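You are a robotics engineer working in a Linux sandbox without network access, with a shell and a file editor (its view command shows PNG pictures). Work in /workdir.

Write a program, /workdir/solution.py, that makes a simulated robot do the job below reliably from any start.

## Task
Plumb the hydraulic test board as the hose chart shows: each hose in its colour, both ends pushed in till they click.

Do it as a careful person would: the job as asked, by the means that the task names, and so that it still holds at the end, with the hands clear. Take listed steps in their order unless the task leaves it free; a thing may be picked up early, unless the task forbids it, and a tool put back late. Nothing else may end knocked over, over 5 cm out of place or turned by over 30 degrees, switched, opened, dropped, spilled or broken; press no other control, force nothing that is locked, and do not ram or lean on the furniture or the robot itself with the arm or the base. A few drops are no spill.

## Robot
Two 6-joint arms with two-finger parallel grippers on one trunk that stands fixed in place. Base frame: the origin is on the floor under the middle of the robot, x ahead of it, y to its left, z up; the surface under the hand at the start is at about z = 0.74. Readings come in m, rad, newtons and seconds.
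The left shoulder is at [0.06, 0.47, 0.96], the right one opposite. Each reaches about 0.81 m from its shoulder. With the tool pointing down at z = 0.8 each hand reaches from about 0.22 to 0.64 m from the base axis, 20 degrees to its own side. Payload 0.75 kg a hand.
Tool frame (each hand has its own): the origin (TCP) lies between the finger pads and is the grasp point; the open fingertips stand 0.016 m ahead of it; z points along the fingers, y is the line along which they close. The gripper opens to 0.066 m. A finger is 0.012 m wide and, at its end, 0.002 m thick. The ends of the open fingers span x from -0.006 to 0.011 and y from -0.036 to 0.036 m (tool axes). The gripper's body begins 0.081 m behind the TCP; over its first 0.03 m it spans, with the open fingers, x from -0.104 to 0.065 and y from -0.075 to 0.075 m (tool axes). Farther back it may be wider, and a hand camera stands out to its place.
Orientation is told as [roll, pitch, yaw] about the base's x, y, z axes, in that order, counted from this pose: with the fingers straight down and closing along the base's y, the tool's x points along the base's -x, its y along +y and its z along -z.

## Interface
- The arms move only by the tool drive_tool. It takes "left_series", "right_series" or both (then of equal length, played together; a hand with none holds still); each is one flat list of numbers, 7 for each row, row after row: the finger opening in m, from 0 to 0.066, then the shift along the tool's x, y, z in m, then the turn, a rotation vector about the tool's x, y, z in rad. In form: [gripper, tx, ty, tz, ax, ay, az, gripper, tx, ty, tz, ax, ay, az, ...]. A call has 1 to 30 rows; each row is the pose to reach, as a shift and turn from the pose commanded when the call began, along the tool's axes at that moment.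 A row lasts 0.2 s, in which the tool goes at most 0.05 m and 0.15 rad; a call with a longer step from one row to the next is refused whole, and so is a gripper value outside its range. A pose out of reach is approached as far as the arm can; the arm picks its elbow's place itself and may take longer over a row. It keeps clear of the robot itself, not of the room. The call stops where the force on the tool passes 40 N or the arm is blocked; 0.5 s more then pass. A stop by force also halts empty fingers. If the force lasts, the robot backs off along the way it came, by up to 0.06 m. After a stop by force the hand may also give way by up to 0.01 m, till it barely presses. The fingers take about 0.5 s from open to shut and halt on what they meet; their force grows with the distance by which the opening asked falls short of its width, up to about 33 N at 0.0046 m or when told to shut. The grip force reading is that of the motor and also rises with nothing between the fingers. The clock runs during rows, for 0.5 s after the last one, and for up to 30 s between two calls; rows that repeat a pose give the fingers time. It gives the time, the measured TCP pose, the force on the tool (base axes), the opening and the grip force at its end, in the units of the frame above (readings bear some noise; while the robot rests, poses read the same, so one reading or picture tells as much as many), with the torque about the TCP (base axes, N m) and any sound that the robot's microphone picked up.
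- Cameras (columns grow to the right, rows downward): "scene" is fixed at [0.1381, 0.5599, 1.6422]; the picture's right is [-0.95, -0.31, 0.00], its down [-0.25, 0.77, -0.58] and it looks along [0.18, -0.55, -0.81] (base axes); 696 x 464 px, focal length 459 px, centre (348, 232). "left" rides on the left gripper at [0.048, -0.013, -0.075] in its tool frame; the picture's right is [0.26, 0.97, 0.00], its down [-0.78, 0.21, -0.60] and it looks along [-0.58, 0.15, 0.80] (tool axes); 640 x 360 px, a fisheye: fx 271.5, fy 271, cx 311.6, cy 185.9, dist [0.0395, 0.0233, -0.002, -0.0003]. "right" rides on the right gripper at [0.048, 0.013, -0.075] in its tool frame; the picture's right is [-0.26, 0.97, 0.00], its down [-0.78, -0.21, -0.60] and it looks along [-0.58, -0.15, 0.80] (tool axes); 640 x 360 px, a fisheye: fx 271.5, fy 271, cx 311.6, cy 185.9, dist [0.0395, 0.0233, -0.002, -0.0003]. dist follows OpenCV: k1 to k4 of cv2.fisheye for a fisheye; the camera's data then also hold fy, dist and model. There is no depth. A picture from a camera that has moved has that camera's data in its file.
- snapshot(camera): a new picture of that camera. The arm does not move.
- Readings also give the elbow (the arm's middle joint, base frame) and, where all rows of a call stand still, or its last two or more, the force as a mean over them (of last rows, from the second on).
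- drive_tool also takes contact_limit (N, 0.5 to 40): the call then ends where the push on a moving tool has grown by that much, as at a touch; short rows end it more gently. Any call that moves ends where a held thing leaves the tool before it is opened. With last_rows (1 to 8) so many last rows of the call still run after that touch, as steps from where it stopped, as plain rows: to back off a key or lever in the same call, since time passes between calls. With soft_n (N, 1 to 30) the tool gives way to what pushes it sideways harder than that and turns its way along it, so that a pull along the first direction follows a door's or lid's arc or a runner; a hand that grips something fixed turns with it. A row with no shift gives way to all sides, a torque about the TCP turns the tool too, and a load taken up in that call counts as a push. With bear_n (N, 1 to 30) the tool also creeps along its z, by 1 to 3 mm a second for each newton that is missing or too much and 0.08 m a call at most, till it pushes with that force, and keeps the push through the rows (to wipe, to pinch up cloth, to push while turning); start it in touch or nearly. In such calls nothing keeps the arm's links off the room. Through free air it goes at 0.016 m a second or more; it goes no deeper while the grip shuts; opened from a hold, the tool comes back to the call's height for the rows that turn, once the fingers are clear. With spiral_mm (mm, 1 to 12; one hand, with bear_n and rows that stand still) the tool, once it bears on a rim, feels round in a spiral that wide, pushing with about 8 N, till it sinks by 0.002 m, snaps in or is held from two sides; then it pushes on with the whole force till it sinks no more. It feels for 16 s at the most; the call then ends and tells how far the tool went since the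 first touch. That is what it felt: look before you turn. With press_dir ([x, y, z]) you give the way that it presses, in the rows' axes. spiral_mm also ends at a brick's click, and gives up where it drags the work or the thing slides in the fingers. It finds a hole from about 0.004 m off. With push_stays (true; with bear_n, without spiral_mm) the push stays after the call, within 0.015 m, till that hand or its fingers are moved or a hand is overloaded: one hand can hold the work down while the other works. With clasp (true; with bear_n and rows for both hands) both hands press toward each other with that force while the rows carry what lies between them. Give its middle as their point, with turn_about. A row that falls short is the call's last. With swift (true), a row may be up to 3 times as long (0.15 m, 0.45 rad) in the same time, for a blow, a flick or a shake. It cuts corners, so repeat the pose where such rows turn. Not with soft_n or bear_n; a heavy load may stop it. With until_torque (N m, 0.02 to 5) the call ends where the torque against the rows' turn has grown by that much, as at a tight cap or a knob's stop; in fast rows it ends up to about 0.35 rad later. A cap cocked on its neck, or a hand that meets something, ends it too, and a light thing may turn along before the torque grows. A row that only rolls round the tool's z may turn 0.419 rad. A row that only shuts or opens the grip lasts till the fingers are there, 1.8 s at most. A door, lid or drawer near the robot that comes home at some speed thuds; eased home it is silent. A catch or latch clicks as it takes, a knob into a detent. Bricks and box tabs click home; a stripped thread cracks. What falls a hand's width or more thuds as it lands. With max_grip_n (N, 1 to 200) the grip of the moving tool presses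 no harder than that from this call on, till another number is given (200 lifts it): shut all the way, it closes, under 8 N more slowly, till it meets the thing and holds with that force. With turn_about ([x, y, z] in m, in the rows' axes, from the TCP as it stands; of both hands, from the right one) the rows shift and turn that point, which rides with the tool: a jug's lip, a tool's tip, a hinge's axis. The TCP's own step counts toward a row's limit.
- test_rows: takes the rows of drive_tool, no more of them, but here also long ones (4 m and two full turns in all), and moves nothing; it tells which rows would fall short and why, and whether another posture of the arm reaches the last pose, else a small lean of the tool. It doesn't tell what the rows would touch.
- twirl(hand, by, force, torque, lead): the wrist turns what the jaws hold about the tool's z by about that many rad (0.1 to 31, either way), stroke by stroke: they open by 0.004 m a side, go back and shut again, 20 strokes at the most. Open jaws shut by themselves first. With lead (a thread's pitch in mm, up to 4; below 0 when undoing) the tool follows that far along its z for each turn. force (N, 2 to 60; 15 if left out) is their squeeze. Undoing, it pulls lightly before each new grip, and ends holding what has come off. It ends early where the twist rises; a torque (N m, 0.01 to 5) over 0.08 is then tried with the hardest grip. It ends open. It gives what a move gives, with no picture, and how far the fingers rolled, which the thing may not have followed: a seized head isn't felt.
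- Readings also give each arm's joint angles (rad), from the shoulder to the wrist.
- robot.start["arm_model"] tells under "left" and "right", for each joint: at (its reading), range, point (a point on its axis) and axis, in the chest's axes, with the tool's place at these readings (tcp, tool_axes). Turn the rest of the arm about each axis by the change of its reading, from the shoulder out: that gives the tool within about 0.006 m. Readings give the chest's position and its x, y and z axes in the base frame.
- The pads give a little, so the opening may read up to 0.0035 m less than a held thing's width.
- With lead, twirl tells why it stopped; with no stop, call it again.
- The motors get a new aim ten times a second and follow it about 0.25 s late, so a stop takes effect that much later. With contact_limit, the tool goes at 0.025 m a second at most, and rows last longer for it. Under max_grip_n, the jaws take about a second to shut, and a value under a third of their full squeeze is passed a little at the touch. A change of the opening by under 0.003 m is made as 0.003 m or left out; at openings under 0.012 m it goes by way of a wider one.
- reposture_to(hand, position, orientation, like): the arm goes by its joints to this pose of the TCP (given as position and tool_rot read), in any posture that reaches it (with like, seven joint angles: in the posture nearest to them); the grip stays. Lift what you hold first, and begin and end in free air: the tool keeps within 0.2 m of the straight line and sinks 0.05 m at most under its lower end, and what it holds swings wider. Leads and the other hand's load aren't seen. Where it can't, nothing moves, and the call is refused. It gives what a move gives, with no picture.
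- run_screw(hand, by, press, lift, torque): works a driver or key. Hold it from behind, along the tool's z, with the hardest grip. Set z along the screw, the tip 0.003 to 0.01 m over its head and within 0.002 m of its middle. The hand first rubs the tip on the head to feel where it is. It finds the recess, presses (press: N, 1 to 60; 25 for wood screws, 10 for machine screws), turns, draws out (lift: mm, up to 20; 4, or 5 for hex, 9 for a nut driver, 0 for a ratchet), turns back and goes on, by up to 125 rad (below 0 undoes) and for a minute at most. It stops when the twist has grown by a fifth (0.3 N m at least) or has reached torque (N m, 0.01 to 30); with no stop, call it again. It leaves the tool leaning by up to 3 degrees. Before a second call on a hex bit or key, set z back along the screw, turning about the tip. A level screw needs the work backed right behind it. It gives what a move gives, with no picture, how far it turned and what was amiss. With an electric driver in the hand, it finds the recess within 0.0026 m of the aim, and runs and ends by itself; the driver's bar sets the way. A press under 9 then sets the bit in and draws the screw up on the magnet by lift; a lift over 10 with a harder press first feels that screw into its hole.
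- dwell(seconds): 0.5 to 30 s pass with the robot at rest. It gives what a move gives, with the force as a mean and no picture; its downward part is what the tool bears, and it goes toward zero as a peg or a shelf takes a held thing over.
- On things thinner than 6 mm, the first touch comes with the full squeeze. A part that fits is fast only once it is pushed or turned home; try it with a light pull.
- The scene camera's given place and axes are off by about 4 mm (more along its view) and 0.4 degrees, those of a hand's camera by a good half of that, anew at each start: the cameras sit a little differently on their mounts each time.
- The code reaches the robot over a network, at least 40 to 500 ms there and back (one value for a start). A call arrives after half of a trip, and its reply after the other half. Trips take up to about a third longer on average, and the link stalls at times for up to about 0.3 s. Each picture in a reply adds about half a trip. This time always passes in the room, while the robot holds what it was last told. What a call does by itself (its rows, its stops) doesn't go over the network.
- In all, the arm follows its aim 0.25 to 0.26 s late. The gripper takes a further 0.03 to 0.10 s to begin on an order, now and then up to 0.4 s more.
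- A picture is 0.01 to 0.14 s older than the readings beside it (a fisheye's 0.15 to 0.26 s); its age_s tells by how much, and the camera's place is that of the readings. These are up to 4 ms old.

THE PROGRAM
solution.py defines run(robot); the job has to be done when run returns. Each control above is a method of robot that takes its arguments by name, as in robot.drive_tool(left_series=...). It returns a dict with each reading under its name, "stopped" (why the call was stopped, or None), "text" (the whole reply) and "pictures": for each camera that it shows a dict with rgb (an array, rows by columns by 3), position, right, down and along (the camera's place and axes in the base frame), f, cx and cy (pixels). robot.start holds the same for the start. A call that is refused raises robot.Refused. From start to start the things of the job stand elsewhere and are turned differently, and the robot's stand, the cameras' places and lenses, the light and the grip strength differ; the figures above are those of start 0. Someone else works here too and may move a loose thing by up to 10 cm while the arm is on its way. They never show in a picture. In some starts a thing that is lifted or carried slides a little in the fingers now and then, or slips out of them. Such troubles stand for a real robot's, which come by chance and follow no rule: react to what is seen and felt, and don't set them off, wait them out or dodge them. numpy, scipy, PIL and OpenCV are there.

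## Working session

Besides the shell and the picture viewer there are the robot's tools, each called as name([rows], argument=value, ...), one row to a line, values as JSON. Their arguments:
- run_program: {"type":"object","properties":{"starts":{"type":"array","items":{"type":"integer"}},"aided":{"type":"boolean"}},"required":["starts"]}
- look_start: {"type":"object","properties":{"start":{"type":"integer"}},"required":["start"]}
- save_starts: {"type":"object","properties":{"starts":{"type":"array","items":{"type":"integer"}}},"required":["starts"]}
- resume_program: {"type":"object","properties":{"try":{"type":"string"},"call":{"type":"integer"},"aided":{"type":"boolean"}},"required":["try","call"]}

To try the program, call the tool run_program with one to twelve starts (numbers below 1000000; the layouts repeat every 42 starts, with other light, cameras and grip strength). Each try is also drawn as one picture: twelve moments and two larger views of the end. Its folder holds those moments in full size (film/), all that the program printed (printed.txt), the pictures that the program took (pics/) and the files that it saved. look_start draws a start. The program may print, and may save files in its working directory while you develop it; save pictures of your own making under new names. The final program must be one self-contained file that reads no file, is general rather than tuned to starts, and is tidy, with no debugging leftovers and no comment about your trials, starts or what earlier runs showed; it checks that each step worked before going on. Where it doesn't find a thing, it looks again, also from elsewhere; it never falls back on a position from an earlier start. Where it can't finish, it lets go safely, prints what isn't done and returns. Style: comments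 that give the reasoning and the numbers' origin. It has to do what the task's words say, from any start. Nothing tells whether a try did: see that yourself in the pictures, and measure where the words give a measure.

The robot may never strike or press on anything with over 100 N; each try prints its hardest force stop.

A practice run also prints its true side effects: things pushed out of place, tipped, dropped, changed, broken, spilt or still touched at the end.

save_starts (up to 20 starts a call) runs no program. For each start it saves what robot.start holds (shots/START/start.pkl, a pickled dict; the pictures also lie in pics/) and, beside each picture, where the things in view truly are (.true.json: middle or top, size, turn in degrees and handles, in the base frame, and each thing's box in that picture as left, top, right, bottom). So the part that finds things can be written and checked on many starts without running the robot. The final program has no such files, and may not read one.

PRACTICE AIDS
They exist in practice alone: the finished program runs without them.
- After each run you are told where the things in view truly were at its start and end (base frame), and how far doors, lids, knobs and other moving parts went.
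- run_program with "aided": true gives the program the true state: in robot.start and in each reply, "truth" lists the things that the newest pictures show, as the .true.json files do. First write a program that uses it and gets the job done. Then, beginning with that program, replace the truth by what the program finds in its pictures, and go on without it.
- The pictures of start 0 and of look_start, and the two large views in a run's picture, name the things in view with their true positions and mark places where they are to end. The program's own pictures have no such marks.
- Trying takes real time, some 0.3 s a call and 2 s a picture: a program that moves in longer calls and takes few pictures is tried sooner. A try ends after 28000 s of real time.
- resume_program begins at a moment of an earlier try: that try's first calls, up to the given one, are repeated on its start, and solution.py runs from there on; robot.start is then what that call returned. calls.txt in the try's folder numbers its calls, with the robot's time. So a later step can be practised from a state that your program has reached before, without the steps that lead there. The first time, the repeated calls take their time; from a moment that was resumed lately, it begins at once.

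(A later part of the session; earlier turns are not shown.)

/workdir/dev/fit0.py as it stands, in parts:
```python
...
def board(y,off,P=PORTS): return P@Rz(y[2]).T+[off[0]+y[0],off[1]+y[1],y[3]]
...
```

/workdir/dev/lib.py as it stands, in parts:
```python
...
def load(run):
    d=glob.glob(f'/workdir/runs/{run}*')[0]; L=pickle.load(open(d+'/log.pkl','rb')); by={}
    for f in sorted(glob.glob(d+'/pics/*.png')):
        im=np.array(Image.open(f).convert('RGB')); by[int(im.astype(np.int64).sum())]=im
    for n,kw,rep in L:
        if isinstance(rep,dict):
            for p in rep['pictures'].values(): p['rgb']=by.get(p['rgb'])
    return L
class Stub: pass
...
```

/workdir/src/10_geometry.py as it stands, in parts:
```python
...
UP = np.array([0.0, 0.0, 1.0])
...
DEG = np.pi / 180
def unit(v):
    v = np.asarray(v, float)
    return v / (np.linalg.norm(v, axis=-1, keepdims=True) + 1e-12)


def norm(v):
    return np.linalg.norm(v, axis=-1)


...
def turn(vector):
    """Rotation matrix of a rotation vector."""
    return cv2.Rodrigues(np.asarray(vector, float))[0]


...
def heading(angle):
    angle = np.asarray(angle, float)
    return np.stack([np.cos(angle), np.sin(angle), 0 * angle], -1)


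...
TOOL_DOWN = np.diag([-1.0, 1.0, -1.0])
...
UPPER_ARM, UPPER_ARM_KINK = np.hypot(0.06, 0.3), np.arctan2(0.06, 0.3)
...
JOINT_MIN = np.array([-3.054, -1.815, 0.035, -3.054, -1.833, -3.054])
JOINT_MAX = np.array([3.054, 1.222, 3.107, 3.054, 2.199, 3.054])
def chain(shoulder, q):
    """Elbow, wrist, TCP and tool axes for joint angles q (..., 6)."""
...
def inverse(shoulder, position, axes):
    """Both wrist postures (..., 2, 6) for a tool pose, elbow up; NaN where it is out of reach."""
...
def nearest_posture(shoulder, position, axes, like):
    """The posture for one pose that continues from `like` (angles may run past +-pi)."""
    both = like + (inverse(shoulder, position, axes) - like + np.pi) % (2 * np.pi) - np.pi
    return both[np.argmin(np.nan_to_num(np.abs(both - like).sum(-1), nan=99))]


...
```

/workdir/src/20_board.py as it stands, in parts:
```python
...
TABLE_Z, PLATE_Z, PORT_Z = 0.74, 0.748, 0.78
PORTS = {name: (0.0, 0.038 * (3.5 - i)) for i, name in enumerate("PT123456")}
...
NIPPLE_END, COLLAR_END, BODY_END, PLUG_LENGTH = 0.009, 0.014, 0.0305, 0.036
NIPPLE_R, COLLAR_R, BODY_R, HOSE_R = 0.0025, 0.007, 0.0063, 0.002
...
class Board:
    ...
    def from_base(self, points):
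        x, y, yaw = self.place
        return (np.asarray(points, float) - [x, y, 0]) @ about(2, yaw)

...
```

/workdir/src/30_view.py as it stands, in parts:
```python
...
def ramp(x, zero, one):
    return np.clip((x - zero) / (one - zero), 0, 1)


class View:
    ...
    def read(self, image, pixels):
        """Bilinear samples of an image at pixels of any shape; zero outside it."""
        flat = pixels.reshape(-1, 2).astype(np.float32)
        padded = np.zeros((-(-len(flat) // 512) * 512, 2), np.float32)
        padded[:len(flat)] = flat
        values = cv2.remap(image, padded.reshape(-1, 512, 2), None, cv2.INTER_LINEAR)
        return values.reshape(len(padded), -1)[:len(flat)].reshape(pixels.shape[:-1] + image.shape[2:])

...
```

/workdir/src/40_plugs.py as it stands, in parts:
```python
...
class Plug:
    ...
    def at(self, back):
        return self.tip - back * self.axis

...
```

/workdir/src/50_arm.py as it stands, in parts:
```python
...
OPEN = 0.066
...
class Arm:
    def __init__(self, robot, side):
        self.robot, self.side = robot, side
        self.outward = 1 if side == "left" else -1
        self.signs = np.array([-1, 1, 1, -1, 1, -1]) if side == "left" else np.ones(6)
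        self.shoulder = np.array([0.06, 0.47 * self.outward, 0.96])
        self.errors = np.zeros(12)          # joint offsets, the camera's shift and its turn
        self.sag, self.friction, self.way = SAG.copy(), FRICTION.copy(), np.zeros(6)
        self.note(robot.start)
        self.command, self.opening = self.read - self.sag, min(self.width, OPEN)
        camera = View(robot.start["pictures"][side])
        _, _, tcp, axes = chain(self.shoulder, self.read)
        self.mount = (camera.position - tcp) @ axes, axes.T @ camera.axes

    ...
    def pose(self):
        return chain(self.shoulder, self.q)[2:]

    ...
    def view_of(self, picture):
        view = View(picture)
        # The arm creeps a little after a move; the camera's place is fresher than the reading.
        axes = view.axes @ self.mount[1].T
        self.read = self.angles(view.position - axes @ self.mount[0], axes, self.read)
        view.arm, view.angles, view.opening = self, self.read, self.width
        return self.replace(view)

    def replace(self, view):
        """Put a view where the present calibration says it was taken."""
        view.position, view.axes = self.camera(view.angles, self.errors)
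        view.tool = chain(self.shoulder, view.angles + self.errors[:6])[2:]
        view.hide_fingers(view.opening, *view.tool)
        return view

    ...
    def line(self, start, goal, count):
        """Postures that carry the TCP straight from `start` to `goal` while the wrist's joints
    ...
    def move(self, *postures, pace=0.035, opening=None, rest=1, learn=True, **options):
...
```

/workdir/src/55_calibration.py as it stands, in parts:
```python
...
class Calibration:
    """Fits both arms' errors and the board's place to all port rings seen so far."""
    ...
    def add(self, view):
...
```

```bash
cd /workdir; cat dev/mk.sh dev/harness.py dev/xc.py dev/x1.py dev/x2.py dev/x3.py dev/lib.py
```

```text
#!/bin/bash
# mk.sh experiment.py : library + experiment + harness -> solution.py
cd /workdir; cat src/[1-5]*.py dev/$1 dev/harness.py > solution.py; python3 -m py_compile solution.py


# ---- development harness (not part of the final program)
import pickle, time, traceback, os
np.set_printoptions(precision=4, suppress=True, linewidth=200)
_inner_run = run
class Rec:
    def __init__(s, robot, past=()):
        s.r = robot; s.Refused = robot.Refused; s.log = [('start', {}, s.slim(robot.start))]; s.start = robot.start
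    def slim(s, rep):
        rep = dict(rep); rep['pictures'] = {k: {**p, 'rgb': int(np.asarray(p['rgb'], np.int64).sum())} for k, p in rep.get('pictures', {}).items()}
        return rep
    def __getattr__(s, name):
        def call(**kw):
            try: rep = getattr(s.r, name)(**kw)
            except s.Refused as e:
                s.log.append((name, kw, str(e))); raise
            s.log.append((name, kw, s.slim(rep)))
            if 't' in rep: NOW[0] = rep['t']
            NOW[1] += 1
            return rep
        return call
NOW = [0, 0]; LOG = []
def log(*a):
    LOG.append('%d %.0fs ' % (NOW[1] + BASE[0], NOW[0]) + ' '.join(('%.4f' % x if isinstance(x, float) else str(x)) for x in a))
def said(rep):
    return ' | '.join(l for l in rep['text'].split('\n') if not l.startswith(('left_', 'right_', 'chest', 't:')))
def run(robot):
    r = Rec(robot); t0 = time.time(); c0 = time.process_time()
    try: _inner_run(r)
    except Exception: print(traceback.format_exc()[-1500:]); log(traceback.format_exc())
    finally:
        log('real %.0f cpu %.0f' % (time.time() - t0, time.process_time() - c0))
        pickle.dump(r.log, open('log.pkl', 'wb')); open('log.txt', 'w').write('\n'.join(LOG) + '\n')
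class _P(pickle.Pickler):
    def persistent_id(s, o):
        if isinstance(o, type) and globals().get(o.__name__) is o and o.__module__ == __name__: return o.__name__
        if type(o).__name__ in ('Rec', 'Stub', 'Replay'): return 'robot'
def checkpoint(obj, name=None):
    with open(name or 'ck_%d.pkl' % (NOW[1] + BASE[0]), 'wb') as f: _P(f).dump(obj)
    log('checkpoint', NOW[1] + BASE[0])
BASE = [0]
def restore(robot, run, call):
    import glob
    class U(pickle.Unpickler):
        def persistent_load(s, k): return robot if k == 'robot' else globals()[k]
    BASE[0] = call
    return U(open(glob.glob('/workdir/runs/%s*/ck_%d.pkl' % (run, call))[0], 'rb')).load()

def ik(arm,p,R,like=None):
    both=inverse(arm.shoulder,np.array(p,float),R); like=arm.q if like is None else like
    ok=[q for q in both if np.all(q>JOINT_MIN+0.05) and np.all(q<JOINT_MAX-0.05)]
    return min(ok,key=lambda q:np.abs(q-like).sum()+2*abs(q[3]))
def go(arm,p,R,tag='',near=False,**kw):
    q=arm.posture(p,R) if near else ik(arm,p,R); ok=arm.move(q,**kw); tp,tR=arm.pose
    log(tag,arm.side,ok,'err',((tp-p)*1000).round(1),(turn_vector(tR@R.T)/DEG).round(1),'q',q.round(2),'F',arm.force,'w',arm.width,arm.reply['stopped'])
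def park(a): go(a,[0.36,0.42*a.outward,0.98],TOOL_DOWN,'park')
def grasp_pose(plug,theta,back=0.0325,up=0.0072):
    a=plug.axis; n=unit(UP-a[2]*a); z=np.cos(theta)*a-np.sin(theta)*n; x=np.sin(theta)*a+np.cos(theta)*n
    return plug.tip-back*a+up*n, np.array([x,np.cross(z,x),z]).T
def show(p): return 'mid %s az %.0f dip %.0f s %.2f'%(p.middle.round(4),azimuth(p.axis)/DEG,-np.arcsin(p.axis[2])/DEG,p.score)
def truth(arm,colour):
    rep=arm.robot.log[-1][2]
    for t in rep.get('truth',[]):
        if t['name']==colour+' hose end': log('   truth',{k:v for k,v in t.items() if k in('centre','yaw_deg','yaw','tilt','tilt_deg','turn')})
def in_hand(arm,colour,guess):
    v=arm.look(); p,R=v.tool
    g=Plug(p+R@guess.tip,R@guess.axis)
    pen=lambda t,a:(((t-0.022*a-p)@R[:,1])/0.02)**2+((a@R[:,1])/0.5)**2
    f=refine_plug([v],colour,g,0.003,0.1,pen,rounds=16,count=200)
    h=Plug((f.tip-p)@R,f.axis@R,f.score); log('in hand',(h.tip*1000).round(1),'theta %.1f side %.1f s %.2f'%(np.arctan2(h.axis[0],h.axis[2])/DEG,h.axis[1]/DEG,h.score),show(f)); truth(arm,colour)
    return h,v
def upright(held,tip,az):
    a=held.axis; b=unit(UP-a[2]*a)   # tool z, square to the plug
    T=np.array([a,b,np.cross(a,b)]).T; h=heading(az); W=np.array([DOWN,h,np.cross(DOWN,h)]).T
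    R=W@T.T; return tip-R@held.tip,R
def st(L,held,port,tag=''):
    p,R=L.pose; tip=p+R@held.tip; ax=R@held.axis; pc,Rc=chain(L.shoulder,L.command+L.errors[:6]+L.sag)[2:]
    log(tag,'tip',((tip-port)*1000).round(1),'ax',(ax[:2]/DEG).round(1),'cmd',((pc+Rc@held.tip-port)*1000).round(1),'F',L.force,'T',L.reply[L.side+'_torque'],'dq',((L.command-L.read)*1000).round(0),'w',L.width,said(L.reply)[:300].replace("left joints allow a turn about the tool's z of",''))
def tr(L):
    L.look()
    for t in L.robot.log[-1][2]['truth']:
        if t['name']=='red hose end' and t['centre'][2]>0.775: return np.array(t['centre']),t['tilt']
FLAT=lambda t,a:((t[:,2]-0.746)/0.02)**2+(a[:,2]/0.5)**2
def repick(L,colour='red',back=0.031,th=52*DEG,roll=0):
    "lay the held plug down where it came from and take it again"
    plug=Plug([0.235,0.225,0.746],[-1,0,0]); p,R=grasp_pose(plug,th)
    L.move(L.posture(L.pose[0]+0.03*UP,L.pose[1])); L.move(ik(L,p+0.07*UP+[0.03,0,0],R),pace=0.04); L.move(L.posture(p+0.003*UP,R),pace=0.015); L.grip(0.03)
    L.move(L.posture(p+0.03*UP,R),pace=0.012); v=L.look()
    plug=find_plugs([v],colour,[0.746],[0],lambda q:norm(q-p)<0.06,FLAT)[0]
    plug=Plug([*plug.tip[:2],0.746],[*plug.axis[:2],0]); p,R=grasp_pose(plug,th,back)
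    if roll: E=turn(plug.axis*roll); p=plug.tip+E@(p-plug.tip)+0.002*UP; R=E@R; L.grip(0.02)
    L.move(L.posture(p+0.015*UP,R),pace=0.012); L.move(L.posture(p-0.002*UP,R),pace=0.006); L.grip(0); v=L.look(); p,R=v.tool
    plug=refine_plug([v],colour,plug,0.002,0.05,lambda t,a:((t[:,2]-0.746)/0.004)**2+(a[:,2]/0.1)**2)
    held=Plug((plug.tip-p)@R,plug.axis@R); log('picked',(held.tip*1000).round(1),'theta %.1f side %.1f'%(np.arctan2(held.axis[0],held.axis[2])/DEG,held.axis[1]/DEG),'w',L.width,'%.2f'%plug.score)
    L.move(L.posture(p+[0.03,0,0.08],R),pace=0.025)
    return held
def hover(L,held,tip,R,tries=5):
    fix=np.zeros(3)
    for k in range(tries):
        L.move(L.posture(tip+fix+0.018*UP-R@held.tip,R),pace=0.012,rest=0,learn=False); L.move(L.posture(tip+fix-R@held.tip,R),pace=0.008,learn=False)
        p,R1=L.pose; e=p+R1@held.tip-tip
        if norm(e[:2])<0.0006 and abs(e[2])<0.002: break
        fix-=0.7*e
    return e,k+1
def jab(L,held,depth,F,ramp=4,hold=1,gain=1):
    p,R=L.pose; q0=L.q; c0=L.command.copy(); rows=[]
    def aim(d,f):
        q=L.posture(p+d*DOWN,R); J=jacobian(L.shoulder,q); w=f*DOWN
        full=J.T@np.r_[w,np.cross(R@held.tip,w)]/STIFFNESS; dz=(J@full)[2]
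        plain=np.linalg.solve(J,np.r_[0,0,dz,0,0,0])
        return c0+q-q0+gain*full+(1-gain)*plain
    rows=[aim(depth*0.35,0),aim(depth*0.7,2)]+[aim(depth*(0.7+0.3*k/ramp),F*k/ramp) for k in range(1,ramp+1)]+[aim(depth,F)]*hold+[aim(depth,F/2),aim(depth,0),aim(depth,0)]
    L.send(np.array(rows)); return 'snap' in L.reply['text']

def ik(arm,p,R,like=None):
    both=inverse(arm.shoulder,np.array(p,float),R); like=arm.q if like is None else like
    ok=[q for q in both if np.all(q>JOINT_MIN+0.05) and np.all(q<JOINT_MAX-0.05)]
    return min(ok,key=lambda q:np.abs(q-like).sum()+2*abs(q[3]))
def go(arm,p,R,tag='',**kw):
    q=ik(arm,p,R); ok=arm.move(q,**kw); tp,tR=arm.pose
    log(tag,arm.side,ok,'err',((tp-p)*1000).round(1),(turn_vector(tR@R.T)/DEG).round(1),'q',q.round(2),'dq',((arm.q-q)*1000).round(0),'F',arm.force,arm.reply['stopped'])
def park(a): go(a,[0.36,0.42*a.outward,0.98],TOOL_DOWN,'park')
def run(robot):
    log('files',os.path.exists('/workdir/src'),os.getcwd(),os.cpu_count())
    arms=L,Rr=[Arm(robot,'left'),Arm(robot,'right')]; b=Board(); c=Calibration(arms,b)
    for a in arms: c.add(a.view_of(robot.start['pictures'][a.side]))
    park(Rr)
    for a in arms:
        s=a.outward
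        for x,y,z,az,lean,roll in CALIBRATION_POSES:
            go(a,b.to_base([x,s*y,z]),leaning(-s*az*DEG,lean*DEG)@about(2,s*roll*DEG),'cal')
            ok=c.add(a.look()); log(ok,len(c.sightings[-1][1]),(a.errors*np.repeat([57.3,57.3,1000,57.3],3)).round(1),b.place)
        park(a)
    log([np.sqrt((m**2).mean()).round(2) for m in c.misses(np.r_[L.errors,Rr.errors,b.place])])
    pickle.dump(dict(e=[a.errors for a in arms],b=b.place,s=[(a.sag,a.friction) for a in arms]),open('state.pkl','wb'))
    # the left hand, seen by the right camera
    go(Rr,[0.33,-0.12,0.93],leaning(90*DEG,90*DEG),'watch')
    for az,lean,roll,g in ((0,0,0,0.066),(0,0,0,0.012),(-90,0,0,0.066),(-90,0,0,0.012),(-90,50,0,0.012),(-180,0,0,0.012)):
        go(L,[0.36,0.06,0.86 if lean==0 else 0.9]+np.array([0,0.0 if lean else 0.02,0]),leaning(az*DEG,lean*DEG),'show',opening=g); Rr.look()
    park(L)
    go(Rr,[0.36,-0.2,0.9],leaning(110*DEG,50*DEG),'stand'); Rr.look()
    go(Rr,[0.36,-0.33,0.88],leaning(80*DEG,75*DEG),'chart'); Rr.look()
    park(Rr)
    log(L.sag,L.friction,Rr.sag,Rr.friction)
def run(robot):
    S=pickle.load(open('/workdir/runs/008_start0/state.pkl','rb')); now=robot.start; BASE[0]=47
    robot.start=pickle.load(open('/workdir/runs/008_start0/log.pkl','rb'))[0][2]
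    for p in robot.start['pictures'].values(): p['rgb']=np.zeros((360,640,3),np.uint8)
    arms=L,Rr=[Arm(robot,'left'),Arm(robot,'right')]; b=Board(); b.place=S['b']
    for a,e in zip(arms,S['e']): a.errors=e; a.note(now); a.swing(ik(a,[0.36,0.40*a.outward,0.96],TOOL_DOWN)); a.opening=0.03
    plug=Plug([0.231,0.219,0.746],[-1,0,0]); th=52*DEG
    flat=lambda t,a:((t[:,2]-0.746)/0.02)**2+(a[:,2]/0.5)**2
    p,R=grasp_pose(plug,th)
    go(L,p+[0.03,0,0.12],R,'over')
    for h in (0.05,0.02):
        go(L,p+h*UP,R,'above',near=True); v=L.look()
        plug=refine_plug([v],'red',plug,0.003,0.1,flat); log(show(plug)); truth(L,'red')
        plug=Plug([*plug.tip[:2],0.746],[*plug.axis[:2],0]); p,R=grasp_pose(plug,th)
    go(L,p-0.001*UP,R,'down',near=True,pace=0.006)
    held=Plug((plug.tip-p)@R,plug.axis@R); log((held.tip*1000).round(1))
    L.look(); L.grip(0); log(L.width,said(L.reply))
    held,v=in_hand(L,'red',held)
    go(L,p+[0.01,0,0.08],R,'lift',near=True,pace=0.02)
    held,v=in_hand(L,'red',held)
    port=b.port('P')
    go(Rr,[0.34,-0.03,0.86],leaning(100*DEG,50*DEG),'watch')
    go(L,*upright(held,port+0.05*UP,-80*DEG),'carry',pace=0.02)
    held,v=in_hand(L,'red',held)
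    go(L,*upright(held,port+0.008*UP,-80*DEG),'hover',near=True,pace=0.012)
    held,v=in_hand(L,'red',held)
    ports=b.to_base(PORT_POINTS); i,px=measure_rings(v,ports,0.005); log('rings',i,((v.on_level(px,PORT_Z)-ports[i])[:,:2]*1000).round(1).tolist())
    w=Rr.look(); p,R=v.tool; log('other',show(refine_plug([w],'red',Plug(p+R@held.tip,R@held.axis),0.002,0.1)))
    robot.snapshot(camera='scene'); truth(L,'red')
    checkpoint((arms,b,held))
def run(robot):
    arms,b,held=restore(robot,'009',68); L,Rr=arms; port=b.port('P')+[0.0008,-0.0005,0]
    held=Plug([0.0215,-0.0005,0.028],[np.sin(54*DEG),0,np.cos(54*DEG)]); az=-80*DEG; u=heading(az); v=np.cross(UP,u)
    for du,dv,F,g in [(0,0,24,1),(0,0,18,1),(0,0,13,1),(1.5,0,24,1),(-1.5,0,24,1),(0,2,24,1),(3,0,24,1),(-3,0,24,1),(0,0,24,0.5),(0,0,24,1.4)]:
        R=upright(held,port,az)[1]; tip=port+(du*u+dv*v)/1000+0.002*UP
        L.move(ik(L,tip+0.04*UP-R@held.tip,R),pace=0.03)
        e,n=hover(L,held,tip,R); t0=tr(L); pa,Ra=L.pose
        ok=jab(L,held,0.010+e[2],F,gain=g); t1=tr(L); p,R1=L.pose; d=(p+R1@held.tip-port)*1000
        log((du,dv,F,g),'e %.1f %.1f'%(e@u*1000,e@v*1000),n,t0,'->',t1,'OK' if ok else 'FAIL','tip uvz %.1f %.1f %.1f'%(d@u,d@v,d[2]),'turned',(turn_vector(R1@Ra.T)/DEG).round(1),L.width,L.reply['stopped'])
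        if ok: held=Plug((port-0.009*UP-p)@R1,DOWN@R1); log('   held',(held.tip*1000).round(1),'%.1f'%(np.arctan2(held.axis[0],held.axis[2])/DEG))
        L.move(L.posture(p+0.028*UP,R1),pace=0.005,learn=False)
        if (not ok and t1[1]>4) or held.tip@held.axis<0.029: held=repick(L)
import glob,pickle,time,os,sys
from PIL import Image
exec(''.join(open(f).read() for f in sorted(glob.glob('/workdir/src/[1-5]*.py'))))
from mont import mont
np.set_printoptions(precision=4,suppress=True,linewidth=200)
def load(run):
    d=glob.glob(f'/workdir/runs/{run}*')[0]; L=pickle.load(open(d+'/log.pkl','rb')); by={}
    for f in sorted(glob.glob(d+'/pics/*.png')):
        im=np.array(Image.open(f).convert('RGB')); by[int(im.astype(np.int64).sum())]=im
    for n,kw,rep in L:
        if isinstance(rep,dict):
            for p in rep['pictures'].values(): p['rgb']=by.get(p['rgb'])
    return L
class Stub: pass
def all_views(run,state,start=None):
    L=load(run); r=Stub(); r.start=start or L[0][2]; arms=[Arm(r,'left'),Arm(r,'right')]
    for a,e in zip(arms,state['e']): a.errors=e
    out=[]
    for k,(n,kw,rep) in enumerate(L):
        if not isinstance(rep,dict): continue
        for a in arms:
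            if 'left_position' in rep: a.note(rep)
        for a in arms:
            if a.side in rep['pictures'] and rep['pictures'][a.side]['rgb'] is not None:
                v=a.view_of(rep['pictures'][a.side]); v.call=k; v.poses={x.side:x.pose for x in arms}; v.truth=rep.get('truth'); out.append(v)
    return out
def rect(v,origin,ex,ey,xr,yr,step,grid=0.02,gamma=0.5):
    xs=np.arange(*xr,step); ys=np.arange(*yr,step)[::-1]
    P=origin+xs[None,:,None]*ex+ys[:,None,None]*ey
    im=cv2.remap(v.rgb,v.project(P).astype(np.float32),None,cv2.INTER_CUBIC); im=(255*(im/255.)**gamma).astype(np.uint8).copy()
    for g in np.arange(np.ceil(xr[0]/grid),xr[1]/grid):
        c=int(round((g*grid-xr[0])/step)); im[::3,min(c,im.shape[1]-1)]=(255,0,0); cv2.putText(im,'%d'%round(g*grid*1000),(c,10),0,0.35,(0,0,255))
    for g in np.arange(np.ceil(yr[0]/grid),yr[1]/grid):
        c=int(round((ys[0]-g*grid)/step)); im[min(max(c,0),len(im)-1),::3]=(255,0,0); cv2.putText(im,'%d'%round(g*grid*1000),(0,c),0,0.35,(0,0,255))
    return im
```

View /workdir/start0/pics/000_scene.png

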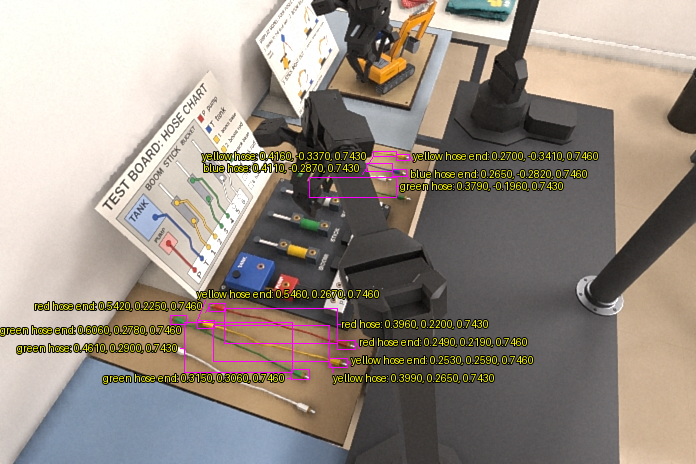

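```bash
cd /workdir; ls v | tail -30; ls shots shots/0 shots/0/pics; ls runs; cat dev/mont.py; python3 -c "
import json;print(json.dumps(json.load(open('shots/1/pics/000_scene.true.json')))[:3000])"
```

```text
a.png
b.png
m0.png
m1.png
m2.png
shots:
0
1
10
11
12
13
14
15
16
17
18
19
2
3
4
5
6
7
8
9

shots/0:
pics
start.pkl

shots/0/pics:
000_left.json
000_left.png
000_left.true.json
000_right.json
000_right.png
000_right.true.json
000_scene.json
000_scene.png
000_scene.true.json
002_start2
003_start0
004_start0
005_start0
006_start0
006_start2
006_start4
006_start7
007_start0
008_start0
009_start0
010_start0
011_start0
012_start0
013_start0
014_start0
015_start0
016_start0
017_start0
018_start0
019_start0
import sys
from PIL import Image, ImageDraw
def mont(files,out,cols=2,scale=1.5,crop=None):
    ims=[]
    for f in files:
        im=Image.open(f).convert('RGB') if isinstance(f,str) else Image.fromarray(f)
        if crop: im=im.crop(crop)
        im=im.resize((int(im.width*scale),int(im.height*scale)),Image.LANCZOS)
        if isinstance(f,str): ImageDraw.Draw(im).text((4,4),f.split('/')[-1],fill=(255,255,0))
        ims.append(im)
    w=max(i.width for i in ims);h=max(i.height for i in ims)
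    W=Image.new('RGB',(w*cols,h*((len(ims)+cols-1)//cols)))
    for k,i in enumerate(ims): W.paste(i,((k%cols)*w,(k//cols)*h))
    W.save(out)
if __name__=='__main__':
    mont(sys.argv[4:],sys.argv[1],int(sys.argv[2]),float(sys.argv[3]))
{"time_s": 0.0, "things": [{"name": "red hose", "centre": [0.528, 0.202, 0.743], "corners": [[0.399, 0.193, 0.746], [0.399, 0.193, 0.746], [0.656, 0.215, 0.746], [0.656, 0.215, 0.746]], "top_z": 0.746, "box": [184, 293, 286, 339]}, {"name": "red hose end", "centre": [0.382, 0.191, 0.746], "size": [0.012, 0.014, 0.036], "yaw": -85.0, "tilt": 90, "foot_top_z": [0.737, 0.755], "box": [285, 337, 302, 347]}, {"name": "red hose end", "centre": [0.673, 0.217, 0.746], "size": [0.012, 0.014, 0.036], "yaw": -85.0, "tilt": 90, "foot_top_z": [0.737, 0.755], "box": [171, 287, 185, 295]}, {"name": "blue hose", "centre": [0.58, -0.351, 0.743], "corners": [[0.451, -0.339, 0.746], [0.708, -0.359, 0.746], [0.708, -0.359, 0.746], [0.451, -0.339, 0.746]], "top_z": 0.746, "box": [311, 150, 364, 175]}, {"name": "blue hose end", "centre": [0.434, -0.337, 0.746], "size": [0.012, 0.014, 0.036], "yaw": -95.0, "tilt": 90, "foot_top_z": [0.737, 0.755]}, {"name": "blue hose end", "centre": [0.726, -0.361, 0.746], "size": [0.012, 0.014, 0.036], "yaw": -95.0, "tilt": 90, "foot_top_z": [0.737, 0.755], "box": [302, 146, 312, 152]}, {"name": "yellow hose", "centre": [0.436, 0.225, 0.743], "corners": [[0.307, 0.224, 0.746], [0.307, 0.224, 0.746], [0.565, 0.222, 0.746], [0.565, 0.222, 0.746]], "top_z": 0.746, "box": [213, 313, 315, 374]}, {"name": "yellow hose end", "centre": [0.29, 0.224, 0.746], "size": [0.012, 0.014, 0.036], "yaw": -90.0, "tilt": 90, "foot_top_z": [0.737, 0.755], "box": [314, 371, 332, 383]}, {"name": "yellow hose end", "centre": [0.583, 0.222, 0.746],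 "size": [0.012, 0.014, 0.036], "yaw": -90.0, "tilt": 90, "foot_top_z": [0.737, 0.755], "box": [200, 306, 215, 315]}, {"name": "yellow hose", "centre": [0.492, -0.367, 0.743], "corners": [[0.363, -0.37, 0.746], [0.363, -0.37, 0.746], [0.621, -0.367, 0.746], [0.621, -0.367, 0.746]], "top_z": 0.746, "box": [338, 158, 419, 188]}, {"name": "yellow hose end", "centre": [0.346, -0.37, 0.746], "size": [0.012, 0.014, 0.036], "yaw": -89.0, "tilt": 90, "foot_top_z": [0.737, 0.755], "box": [418, 186, 431, 193]}, {"name": "yellow hose end", "centre": [0.639, -0.367, 0.746], "size": [0.012, 0.014, 0.036], "yaw": -89.0, "tilt": 90, "foot_top_z": [0.737, 0.755], "box": [327, 154, 338, 160]}, {"name": "green hose", "centre": [0.531, 0.265, 0.743], "corners": [[0.402, 0.255, 0.746], [0.402, 0.255, 0.746], [0.659, 0.278, 0.746], [0.659, 0.278, 0.746]], "top_z": 0.746, "box": [161, 313, 265, 363]}, {"name": "green hose end", "centre": [0.385, 0.253, 0.746], "size": [0.012, 0.014, 0.036], "yaw": -85.0, "tilt": 90, "foot_top_z": [0.737, 0.755], "box": [264, 361, 282, 371]}, {"name": "green hose end", "centre": [0.677, 0.279, 0.746], "size": [0.012, 0.014, 0.036], "yaw": -85.0, "tilt": 90, "foot_top_z": [0.737, 0.755], "box": [148, 307, 163, 316]}, {"name": "green hose", "centre": [0.448, -0.246, 0.743], "corners": [[0.319, -0.237, 0.746], [0.577, -0.253, 0.746], [0.577, -0.253, 0.746], [0.319, -0.237, 0.746]], "top_z": 0.746, "box": [3
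```

```bash
cd /workdir; ls runs/008_start0/pics | head -50; ls runs/009_start0/pics; cat runs/019_start0/log.txt | cut -c1-220 | tail -30; python3 dev/mont.py v/a.png 2 1.3 $(ls runs/008_start0/pics/*left.png | head -6)
```

```text
000_left.json
000_left.png
000_right.json
000_right.png
000_scene.json
000_scene.png
004_left.json
004_left.png
006_left.json
006_left.png
010_left.json
010_left.png
013_left.json
013_left.png
015_left.json
015_left.png
019_left.json
019_left.png
023_right.json
023_right.png
025_right.json
025_right.png
028_right.json
028_right.png
031_right.json
031_right.png
034_right.json
034_right.png
036_right.json
036_right.png
042_right.json
042_right.png
045_right.json
045_right.png
047_right.json
047_right.png
050_right.json
050_right.png
053_right.json
053_right.png
056_right.json
056_right.png
061_right.json
061_right.png
064_right.json
064_right.png
073_left.json
073_left.png
075_left.json
075_left.png
077_left.json
077_left.png
079_left.json
079_left.png
082_left.json
082_left.png
088_left.json
088_left.png
090_left.json
090_left.png
091_right.json
091_right.png
092_scene.json
092_scene.png
80 176s (0, 0, 24, 1) e -0.1 -0.6 4 (array([0.299, 0.147, 0.8  ]), 0) -> (array([0.3  , 0.147, 0.789]), 1) OK tip uvz 0.1 -0.1 -9.4 turned [ 0.1  0.  -0. ] 0.0121 None
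80 176s    held [21.3 -0.4 27.7] 53.8
95 199s (0, 0, 18, 1) e -0.2 1.7 5 (array([0.301, 0.147, 0.8  ]), 2) -> (array([0.3  , 0.147, 0.789]), 1) OK tip uvz 0.0 0.1 -9.4 turned [-0.   0.4 -0.2] 0.0121 None
95 199s    held [20.9 -0.5 27.4] 54.0
110 222s (0, 0, 13, 1) e 0.0 1.1 5 (array([0.301, 0.147, 0.799]), 3) -> (array([0.301, 0.145, 0.793]), 6) FAIL tip uvz 2.2 0.1 -5.0 turned [-0.8 -0.1 -0.4] 0.0115 None
121 244s picked [13.4 -0.5 37.7] theta 52.3 side 1.7 w 0.0000 0.56
136 272s (1.5, 0, 24, 1) e 0.6 0.3 5 None -> None FAIL tip uvz -0.7 -1.8 -14.2 turned [0.7 0.8 0.2] 0.0000 None
137 275s Traceback (most recent call last):
  File "solution.py", line 874, in run
    try: _inner_run(r)
         ~~~~~~~~~~^^^
  File "solution.py", line 844, in run
    if (not ok and t1[1]>4) or held.tip@held.axis<0.029: held=repick(L)
                   ~~^^^
TypeError: 'NoneType' object is not subscriptable

137 275s real 136 cpu 1
```

View /workdir/v/a.png

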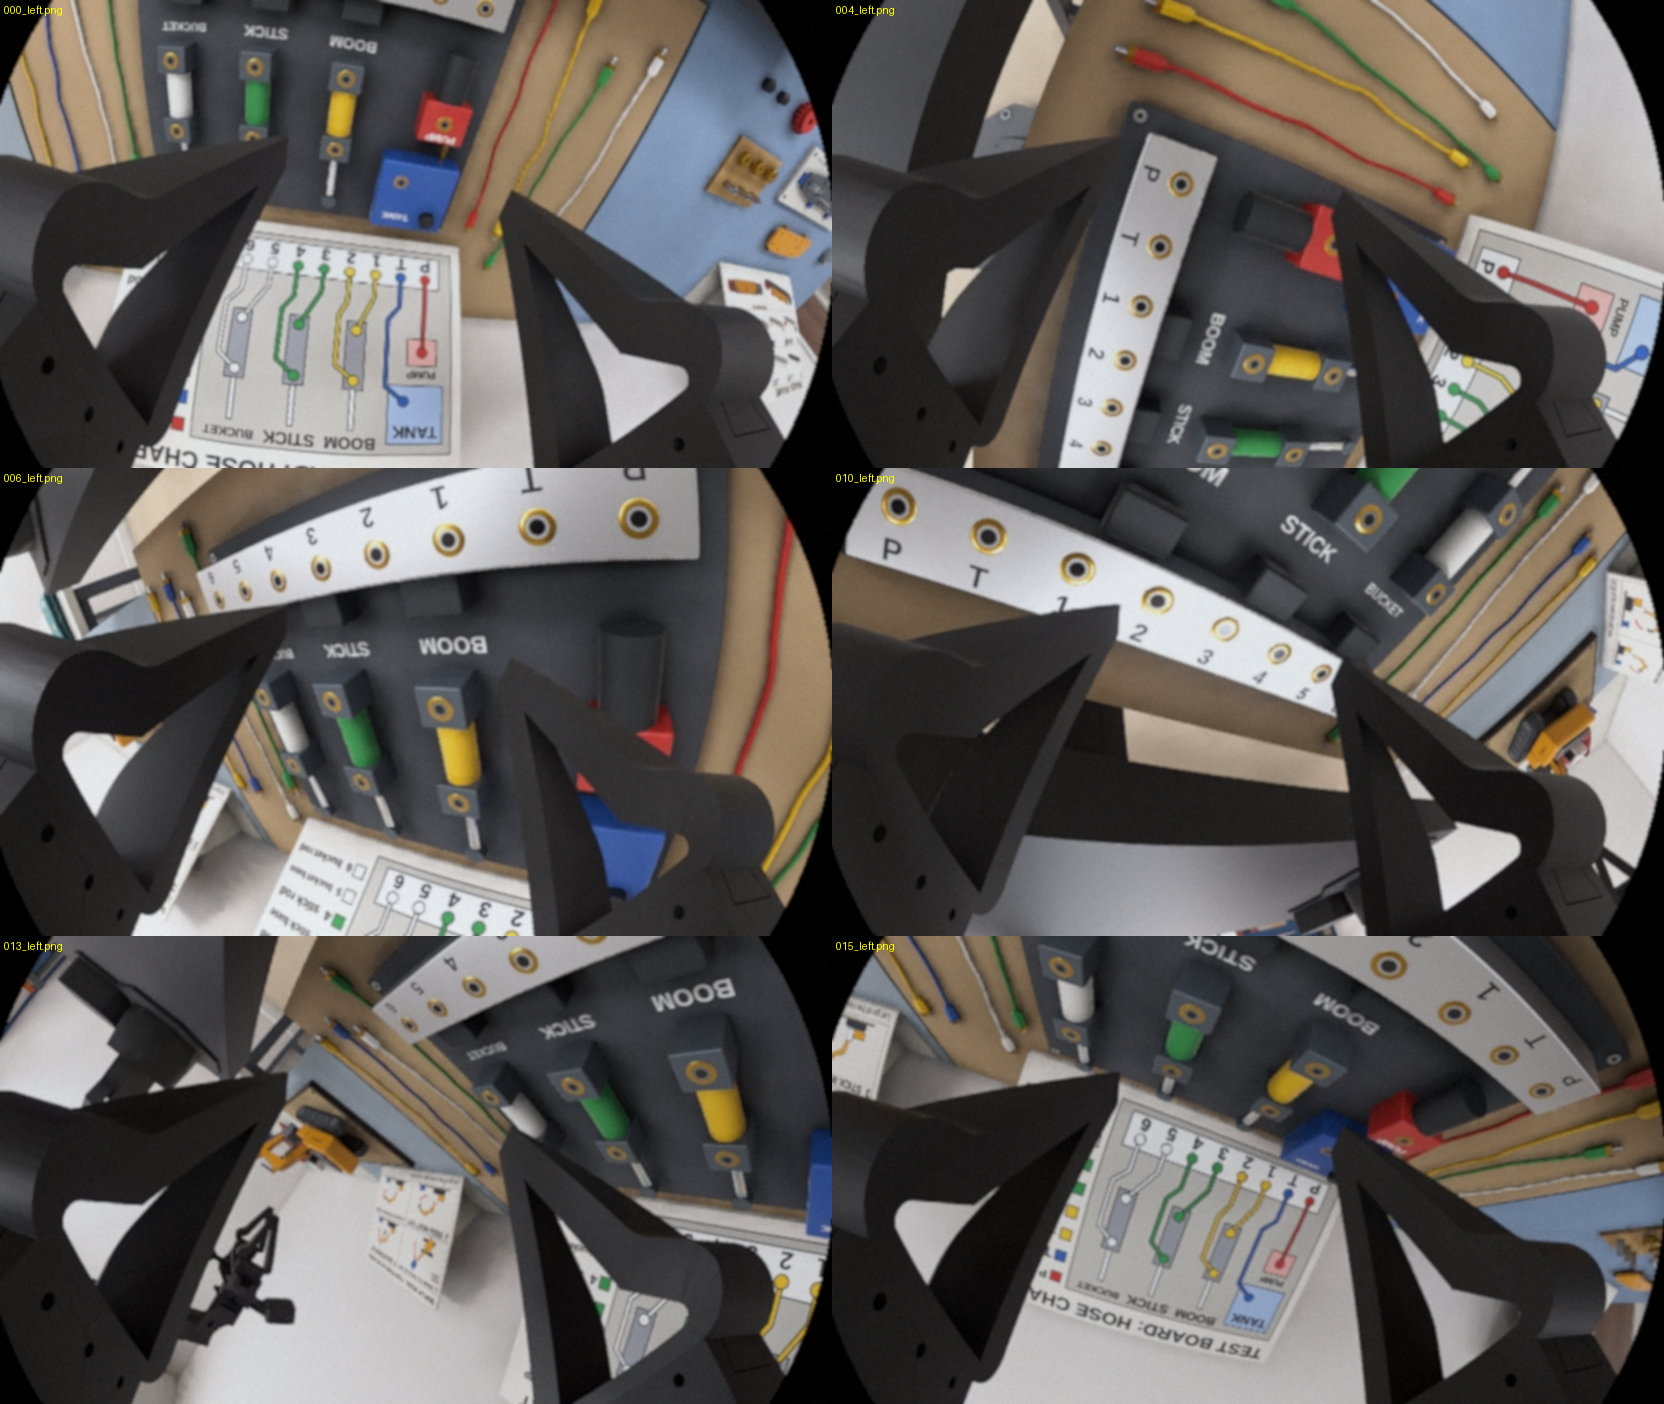

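```bash
cd /workdir; cat > src/60_room.py <<'EOF'


# ------------------------------------------------------------------ keeping clear
# Everything fixed is a block that stands on the floor: x from, x to, y from, y to, top, in the
# board frame.  The hand is a cloud of points on its skin.

def around(x, y, half, top):
    return x - half, x + half, y - half, y + half, top


BOARD_BLOCKS = [
    (-1, 1, -1, 1, TABLE_Z), (-0.045, 0.255, -0.175, 0.175, PLATE_Z),
    (-0.026, 0.016, -0.155, 0.155, PORT_Z),                                         # manifold
    *[(0.016, 0.036, y - 0.013, y + 0.013, 0.774) for y in (0.038, -0.038, -0.114)],   # valves
    (0.09, 0.13, 0.106, 0.154, PORT_Z), (0.045, 0.09, 0.117, 0.143, 0.778),         # pump, motor
    (0.156, 0.239, 0.083, 0.163, PORT_Z), around(0.222, 0.142, 0.01, 0.79),         # tank, cap
    *[(0.072, 0.168, y - 0.013, y + 0.013, PORT_Z) for y in (0.035, -0.045, -0.125)],  # cylinders
    *[(0.168, 0.225, y - 0.006, y + 0.006, 0.771) for y in (0.035, -0.045, -0.125)]]   # their rods
# The chart leans back, so it is a flight of steps; then the wall and the neighbours' things.
ROOM_BLOCKS = [
    *[(x, 1, -0.215, 0.215, top) for x, top in ((0.278, 0.8), (0.3, 0.87), (0.324, 0.94), (0.348, 1.05))],
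    (0.435, 1, -1, 1, 3), (0.295, 1, -1, -0.405, 1.05), (-0.05, 1, -1, -0.55, 0.95), (-0.05, 1, 0.56, 1, 0.9)]
STAND_X, STAND_Z = 0.19, 0.835              # front and top of the slab that the arms stand on
SEAT_DEPTH = NIPPLE_END                     # a plug is home when its collar meets the port


def block_distance(points, blocks):
    """Distance from each point to the nearest block; negative inside one."""
    x, y, z = (points[..., k, None].astype(np.float32) for k in range(3))
    x0, x1, y0, y1, top = np.array(blocks, np.float32).T
    dx, dy, dz = np.maximum(x0 - x, x - x1), np.maximum(y0 - y, y - y1), z - top
    outside = np.sqrt(np.maximum(dx, 0) ** 2 + np.maximum(dy, 0) ** 2 + np.maximum(dz, 0) ** 2)
    return (outside + np.minimum(np.maximum(np.maximum(dx, dy), dz), 0)).min(-1)


def hand_points(opening):
    """Tool-frame points of the fingers, and of the body with its rail and its two cameras."""
    z = np.array([0.0155, 0.008, 0, -0.01, -0.02, -0.035, -0.05, -0.075])
    near, far, thick = (np.interp(-z, [-0.0155, 0.02, 0.05, 0.08], v) for v in (
        [-0.002, -0.012, -0.027, -0.027], [0.009, 0.018, 0.025, 0.025], [0.002, 0.018, 0.026, 0.04]))
    fingers = [np.c_[x, side * (opening / 2 + y), z] for side in (-1, 1) for x, y in (
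        (near, 0 * z), (far, 0 * z), (near, thick), (far, thick), ((near + far) / 2, thick))]
    body = [(x, y, z) for profile, half, count in (
        ([(-0.022, -0.081), (0.022, -0.081), (-0.022, -0.102), (0.022, -0.102)], 0.075, 9),
        ([(-0.099, -0.095), (-0.062, -0.112), (-0.11, -0.117), (-0.073, -0.135)], 0.021, 3),
        ([(0.057, -0.072), (0.065, -0.085), (0.043, -0.076)], 0.023, 5),
        ([(x, z) for x in (-0.04, 0.035) for z in (-0.135, -0.17, -0.2, -0.23)], 0.035, 3))
        for x, z in profile for y in np.linspace(-half, half, count)]
    return np.concatenate(fingers), np.array(body)


class Room:
    def __init__(self, board):
        self.board = board
        self.seated = {}                    # port: colour of the plug in it

    def ground(self, points):
        """Height of what lies under each point."""
        p, b = self.board.from_base(points)[..., None, :], np.array(BOARD_BLOCKS)
        over = (p[..., 0] > b[:, 0]) & (p[..., 0] < b[:, 1]) & (p[..., 1] > b[:, 2]) & (p[..., 1] < b[:, 3])
        return np.where(over, b[:, 4], TABLE_Z).max(-1)

    def distance(self, points):
        plugs = [around(*PORTS[name], COLLAR_R, PORT_Z + PLUG_LENGTH - SEAT_DEPTH) for name in self.seated]
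        return np.minimum(block_distance(self.board.from_base(points), BOARD_BLOCKS + ROOM_BLOCKS + plugs),
                          block_distance(points, [(-1, STAND_X, -1, 1, STAND_Z)]))

    def hose_distance(self, points):
        """Distance to the arches of the finished hoses, which rise to about 0.91."""
        arches = [around(*(np.array(PORTS[a]) * (1 - t) + np.array(PORTS[b]) * t), 0.01, top)
                  for _, a, b in CHART if a in self.seated and b in self.seated
                  for t, top in zip(np.linspace(0, 1, 7), (0.87, 0.9, 0.91, 0.915, 0.91, 0.9, 0.87))]
        return block_distance(self.board.from_base(points), arches + [(9, 9, 9, 9, 0)])

    def gaps(self, arm, q, opening, load=None):
        """For postures q: the room left at the fingers, at the rest of the arm, and to the hoses."""
        elbow, wrist, tcp, axes = chain(arm.shoulder, q)
        fingers, body = hand_points(opening)
        if load is not None:
            fingers = np.r_[fingers, [load.tip, load.at(NIPPLE_END)]]
        fingers, body = (tcp[..., None, :] + p @ np.swapaxes(axes, -1, -2) for p in (fingers, body))
        forearm = wrist[..., None, :] + np.linspace(0, 1, 6)[:, None] * (elbow - wrist)[..., None, :]
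        return (self.distance(fingers).min(-1),
                np.minimum(self.distance(body).min(-1), self.distance(forearm).min(-1) - 0.04),
                np.minimum(self.hose_distance(fingers).min(-1), self.hose_distance(body).min(-1)))

    def rate(self, arm, positions, axes, opening=OPEN, finger_room=0.012):
        """Postures (n, 2, 6) for tool poses and how awkward each is; infinite if it won't do."""
        q = inverse(arm.shoulder, positions, axes)
        # The elbow is straight at UPPER_ARM_KINK, and the arm is hard to steer near there.
        spare = np.minimum(q - JOINT_MIN - [0, 0, UPPER_ARM_KINK + 0.15, 0, 0, 0], JOINT_MAX - q)
        usable = np.nan_to_num(spare, nan=-1).min(-1) > 0.08
        fingers, body, hoses = self.gaps(arm, q[usable], opening)
        cost = np.full(usable.shape, np.inf)
        cost[usable] = np.where(
            (fingers > finger_room) & (body > 0.004),
            ramp(spare[usable], 0.45, 0).sum(-1) + ramp(body, 0.02, 0) + 2 * ramp(hoses, 0.01, -0.03), np.inf)
        return q, cost

    def best(self, arm, positions, axes, cost=0.0, like=None, **room):
        """Index and posture of the easiest of these tool poses, or (None, None)."""
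        q, total = self.rate(arm, *np.broadcast_arrays(positions, axes[..., 0])[:1], axes, **room)
        total += np.reshape(cost, (-1, 1)) + 0.15 * np.nan_to_num(
            np.abs(q - (arm.q if like is None else like)).sum(-1) + np.abs(q[..., 3]))
        i, j = np.unravel_index(total.argmin(), total.shape)
        return (i, q[i, j]) if np.isfinite(total[i, j]) else (None, None)

    def travel(self, arm, goal, load=None, pace=0.035, ceiling=1.1, **options):
        """Go to a posture by the shortest way that keeps clear, rising first if need be."""
        def raised(q, height):
            _, _, tcp, axes = chain(arm.shoulder, q)
            for pull in (0, 0.03, 0.06, 0.1):
                lifted = tcp + max(height - tcp[2], 0) * UP + pull * unit((arm.shoulder - tcp) * [1, 1, 0])
                p = nearest_posture(arm.shoulder, lifted, axes, q)
                if np.all((p > JOINT_MIN + 0.05) & (p < JOINT_MAX - 0.05)) and np.abs(p - q).max() < 1.2:
                    return p
            return q

        def trouble(stops):
            path = np.concatenate([arm.line(a, b, 10) for a, b in zip([arm.q, *stops], stops)])
            fingers, body, hoses = self.gaps(arm, path, max(arm.width, options.get("opening", 0)), load)
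            steps = norm(np.diff(chain(arm.shoulder, np.r_[arm.q[None], path])[2], axis=0))
            steps += 0.1 * np.abs(np.diff(np.r_[arm.q[None], path], axis=0)).max(1)
            gap = np.minimum(fingers, body)
            return steps @ (1 + 20 * ramp(gap, 0.025, 0) ** 2 + 500 * ramp(gap, 0.002, -0.01)
                            + 30 * ramp(hoses, 0.02, -0.01))

        low = min(arm.pose[0][2], chain(arm.shoulder, goal)[2][2])
        heights = [h for h in (0.82, 0.86, 0.9, 0.95, 1.0, 1.06) if low < h < ceiling]
        ways = [[goal]] + [[raised(arm.q, h), raised(goal, h), goal] for h in heights]
        if ceiling > 1:
            ways += [[raised(arm.q, h), arm.home, raised(goal, h), goal] for h in heights[-2:] or [0]]
        stops = min(ways, key=trouble)
        stops = [b for a, b in zip([arm.q, *stops], stops) if np.abs(a - b).max() > 1e-3] or [goal]
        if trouble(stops) > 4: log('TROUBLE', trouble(stops), len(stops))  # dev
        return arm.move(*stops, pace=pace, **options)
EOF
python3 - <<'EOF'
import re
s=open('/workdir/src/50_arm.py').read()
s=s.replace("""        self.errors = np.zeros(12) ""","""        # Out of the other arm's way, over its own side of the table.
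        self.home = inverse(self.shoulder, np.array([0.33, 0.42 * self.outward, 0.98]), TOOL_DOWN)[0]
        self.gains = np.ones(3)             # the camera's white balance
        self.errors = np.zeros(12) """)
s=s.replace("""        view.arm, view.angles, view.opening = self, self.read, self.width
""","""        view.arm, view.angles, view.opening, view.gains = self, self.read, self.width, self.gains
""")
open('/workdir/src/50_arm.py','w').write(s)
EOF
sed -i 's/\[1-5\]\*/[1-8]*/' dev/mk.sh dev/lib.py
cat > dev/t3.py <<'EOF'
from lib import *
import json
log=print
PINCH=np.array([0.002,0,0.0106])
def grasps(plug,thetas,rolls,back=0.023):
    a=plug.axis; n0=unit(UP-a[2]*a); out=[]
    for th in thetas:
        for ph in rolls:
            n=turn(a*ph)@n0; z=np.cos(th)*a-np.sin(th)*n; x=np.sin(th)*a+np.cos(th)*n
            out.append(np.array([x,np.cross(z,x),z]).T)
    R=np.array(out); return plug.at(back)-R@PINCH,R
for k in range(20):
    st=pickle.load(open(f'/workdir/shots/{k}/start.pkl','rb')); r=Stub(); r.start=st
    arms=[Arm(r,'left'),Arm(r,'right')]; b=Board(); T={}
    for c in ('scene','left','right'):
        for t in json.load(open(f'/workdir/shots/{k}/pics/000_{c}.true.json'))['things']: T[(t['name'],tuple(t['centre']))]=t
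    c=Calibration(arms,b)
    for a in arms: c.add(a.view_of(st['pictures'][a.side]))
    room=Room(b); s=''
    ends=sorted([t for t in T.values() if t['name'].endswith('end')],key=lambda t:-t['centre'][1])
    for t in ends:
        p=np.array(t['centre']); near=b.from_base(p)[0]<0.13
        if not near: continue
        ax=heading((t['yaw']+90)*DEG); ax=ax*np.sign(ax[0])*(-1 if near else 1)
        pl=Plug(p+0.018*ax,ax); arm=arms[int(p[1]<b.place[1])]
        i,q=room.best(arm,*grasps(pl,[52*DEG],[0]),opening=0.024,finger_room=-0.002,like=arm.home)
        s+=' %s(%.2f,%.2f)%s'%(t['name'][0],*b.from_base(p)[:2],'--' if i is None else 'ok')
    print(k,b.place.round(2),s)
EOF
cd dev; python3 t3.py
```

```text
0 [0.3  0.02 0.01]  g(0.02,0.29)ok y(-0.04,0.24)ok r(-0.05,0.20)ok b(-0.04,-0.30)ok y(-0.03,-0.36)ok
1 [ 0.35 -0.04  0.  ]  g(0.03,0.29)ok y(-0.06,0.26)ok r(0.03,0.23)ok b(0.08,-0.30)ok y(-0.01,-0.33)ok
2 [ 0.31 -0.03 -0.04]  g(0.01,0.30)ok y(-0.05,0.24)ok r(0.03,0.23)ok b(0.07,-0.28)ok y(0.04,-0.33)ok
3 [ 0.35 -0.04 -0.02]  g(-0.06,0.28)ok y(-0.05,0.25)ok r(-0.04,0.21)ok b(0.07,-0.28)ok y(0.01,-0.35)ok
4 [0.34 0.   0.  ]  g(0.10,0.36)ok y(-0.05,0.28)ok r(0.06,0.28)ok b(0.05,-0.23)ok y(0.01,-0.28)ok
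5 [0.3  0.06 0.02]  g(0.08,0.33)ok y(-0.06,0.25)ok r(-0.03,0.22)ok b(0.03,-0.27)ok y(-0.02,-0.32)ok
6 [ 0.35 -0.03  0.04]  y(0.05,0.31)ok g(-0.01,0.28)ok r(-0.03,0.21)ok b(0.03,-0.28)ok y(-0.03,-0.35)ok
7 [ 0.35 -0.05  0.03]  g(-0.02,0.31)ok y(0.01,0.27)ok r(-0.03,0.21)ok y(-0.01,-0.29)ok b(0.02,-0.32)ok
8 [ 0.35 -0.09 -0.  ]  g(0.02,0.30)ok y(-0.01,0.25)ok r(-0.07,0.22)ok b(0.03,-0.28)ok y(-0.03,-0.33)ok
9 [ 0.3   0.02 -0.03]  g(-0.04,0.29)ok y(0.05,0.27)ok r(-0.05,0.20)ok b(0.10,-0.31)ok y(0.02,-0.35)ok
10 [0.3  0.07 0.01]  g(0.03,0.29)ok y(-0.04,0.24)ok r(-0.05,0.20)ok b(0.07,-0.31)ok y(0.01,-0.35)ok
11 [ 0.3  -0.03  0.01]  g(0.03,0.31)ok y(-0.03,0.26)ok r(-0.04,0.22)ok b(0.01,-0.30)ok y(-0.05,-0.34)ok
12 [ 0.3  -0.03 -0.  ]  g(-0.04,0.28)ok y(0.02,0.24)ok r(-0.06,0.21)ok b(0.04,-0.30)ok y(-0.03,-0.35)ok
13 [ 0.3  -0.04 -0.  ]  g(-0.03,0.29)ok y(-0.05,0.25)ok r(-0.04,0.21)ok b(0.07,-0.30)ok y(-0.01,-0.31)ok
14 [0.35 0.06 0.02]  g(-0.01,0.27)ok y(-0.05,0.24)ok r(0.03,0.22)ok y(-0.07,-0.30)ok b(0.03,-0.33)ok
15 [ 0.31  0.02 -0.  ]  g(-0.03,0.30)ok y(0.05,0.23)ok r(-0.05,0.20)ok b(-0.06,-0.31)ok y(-0.00,-0.33)ok
16 [ 0.34 -0.09  0.02]  y(-0.01,0.26)ok g(0.07,0.24)-- r(-0.03,0.22)ok b(0.08,-0.28)ok y(0.01,-0.34)ok
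17 [ 0.4  -0.04  0.03]  g(-0.02,0.28)ok y(0.05,0.24)-- r(-0.03,0.21)ok b(0.07,-0.31)ok y(0.00,-0.33)ok
18 [0.3  0.01 0.  ]  g(0.00,0.28)ok y(0.07,0.23)ok r(-0.05,0.21)ok b(-0.06,-0.30)ok y(0.04,-0.35)ok
19 [ 0.3  -0.04 -0.01]  y(0.06,0.27)ok g(-0.06,0.21)ok r(0.03,0.21)ok b(-0.03,-0.30)ok y(-0.03,-0.35)ok
```

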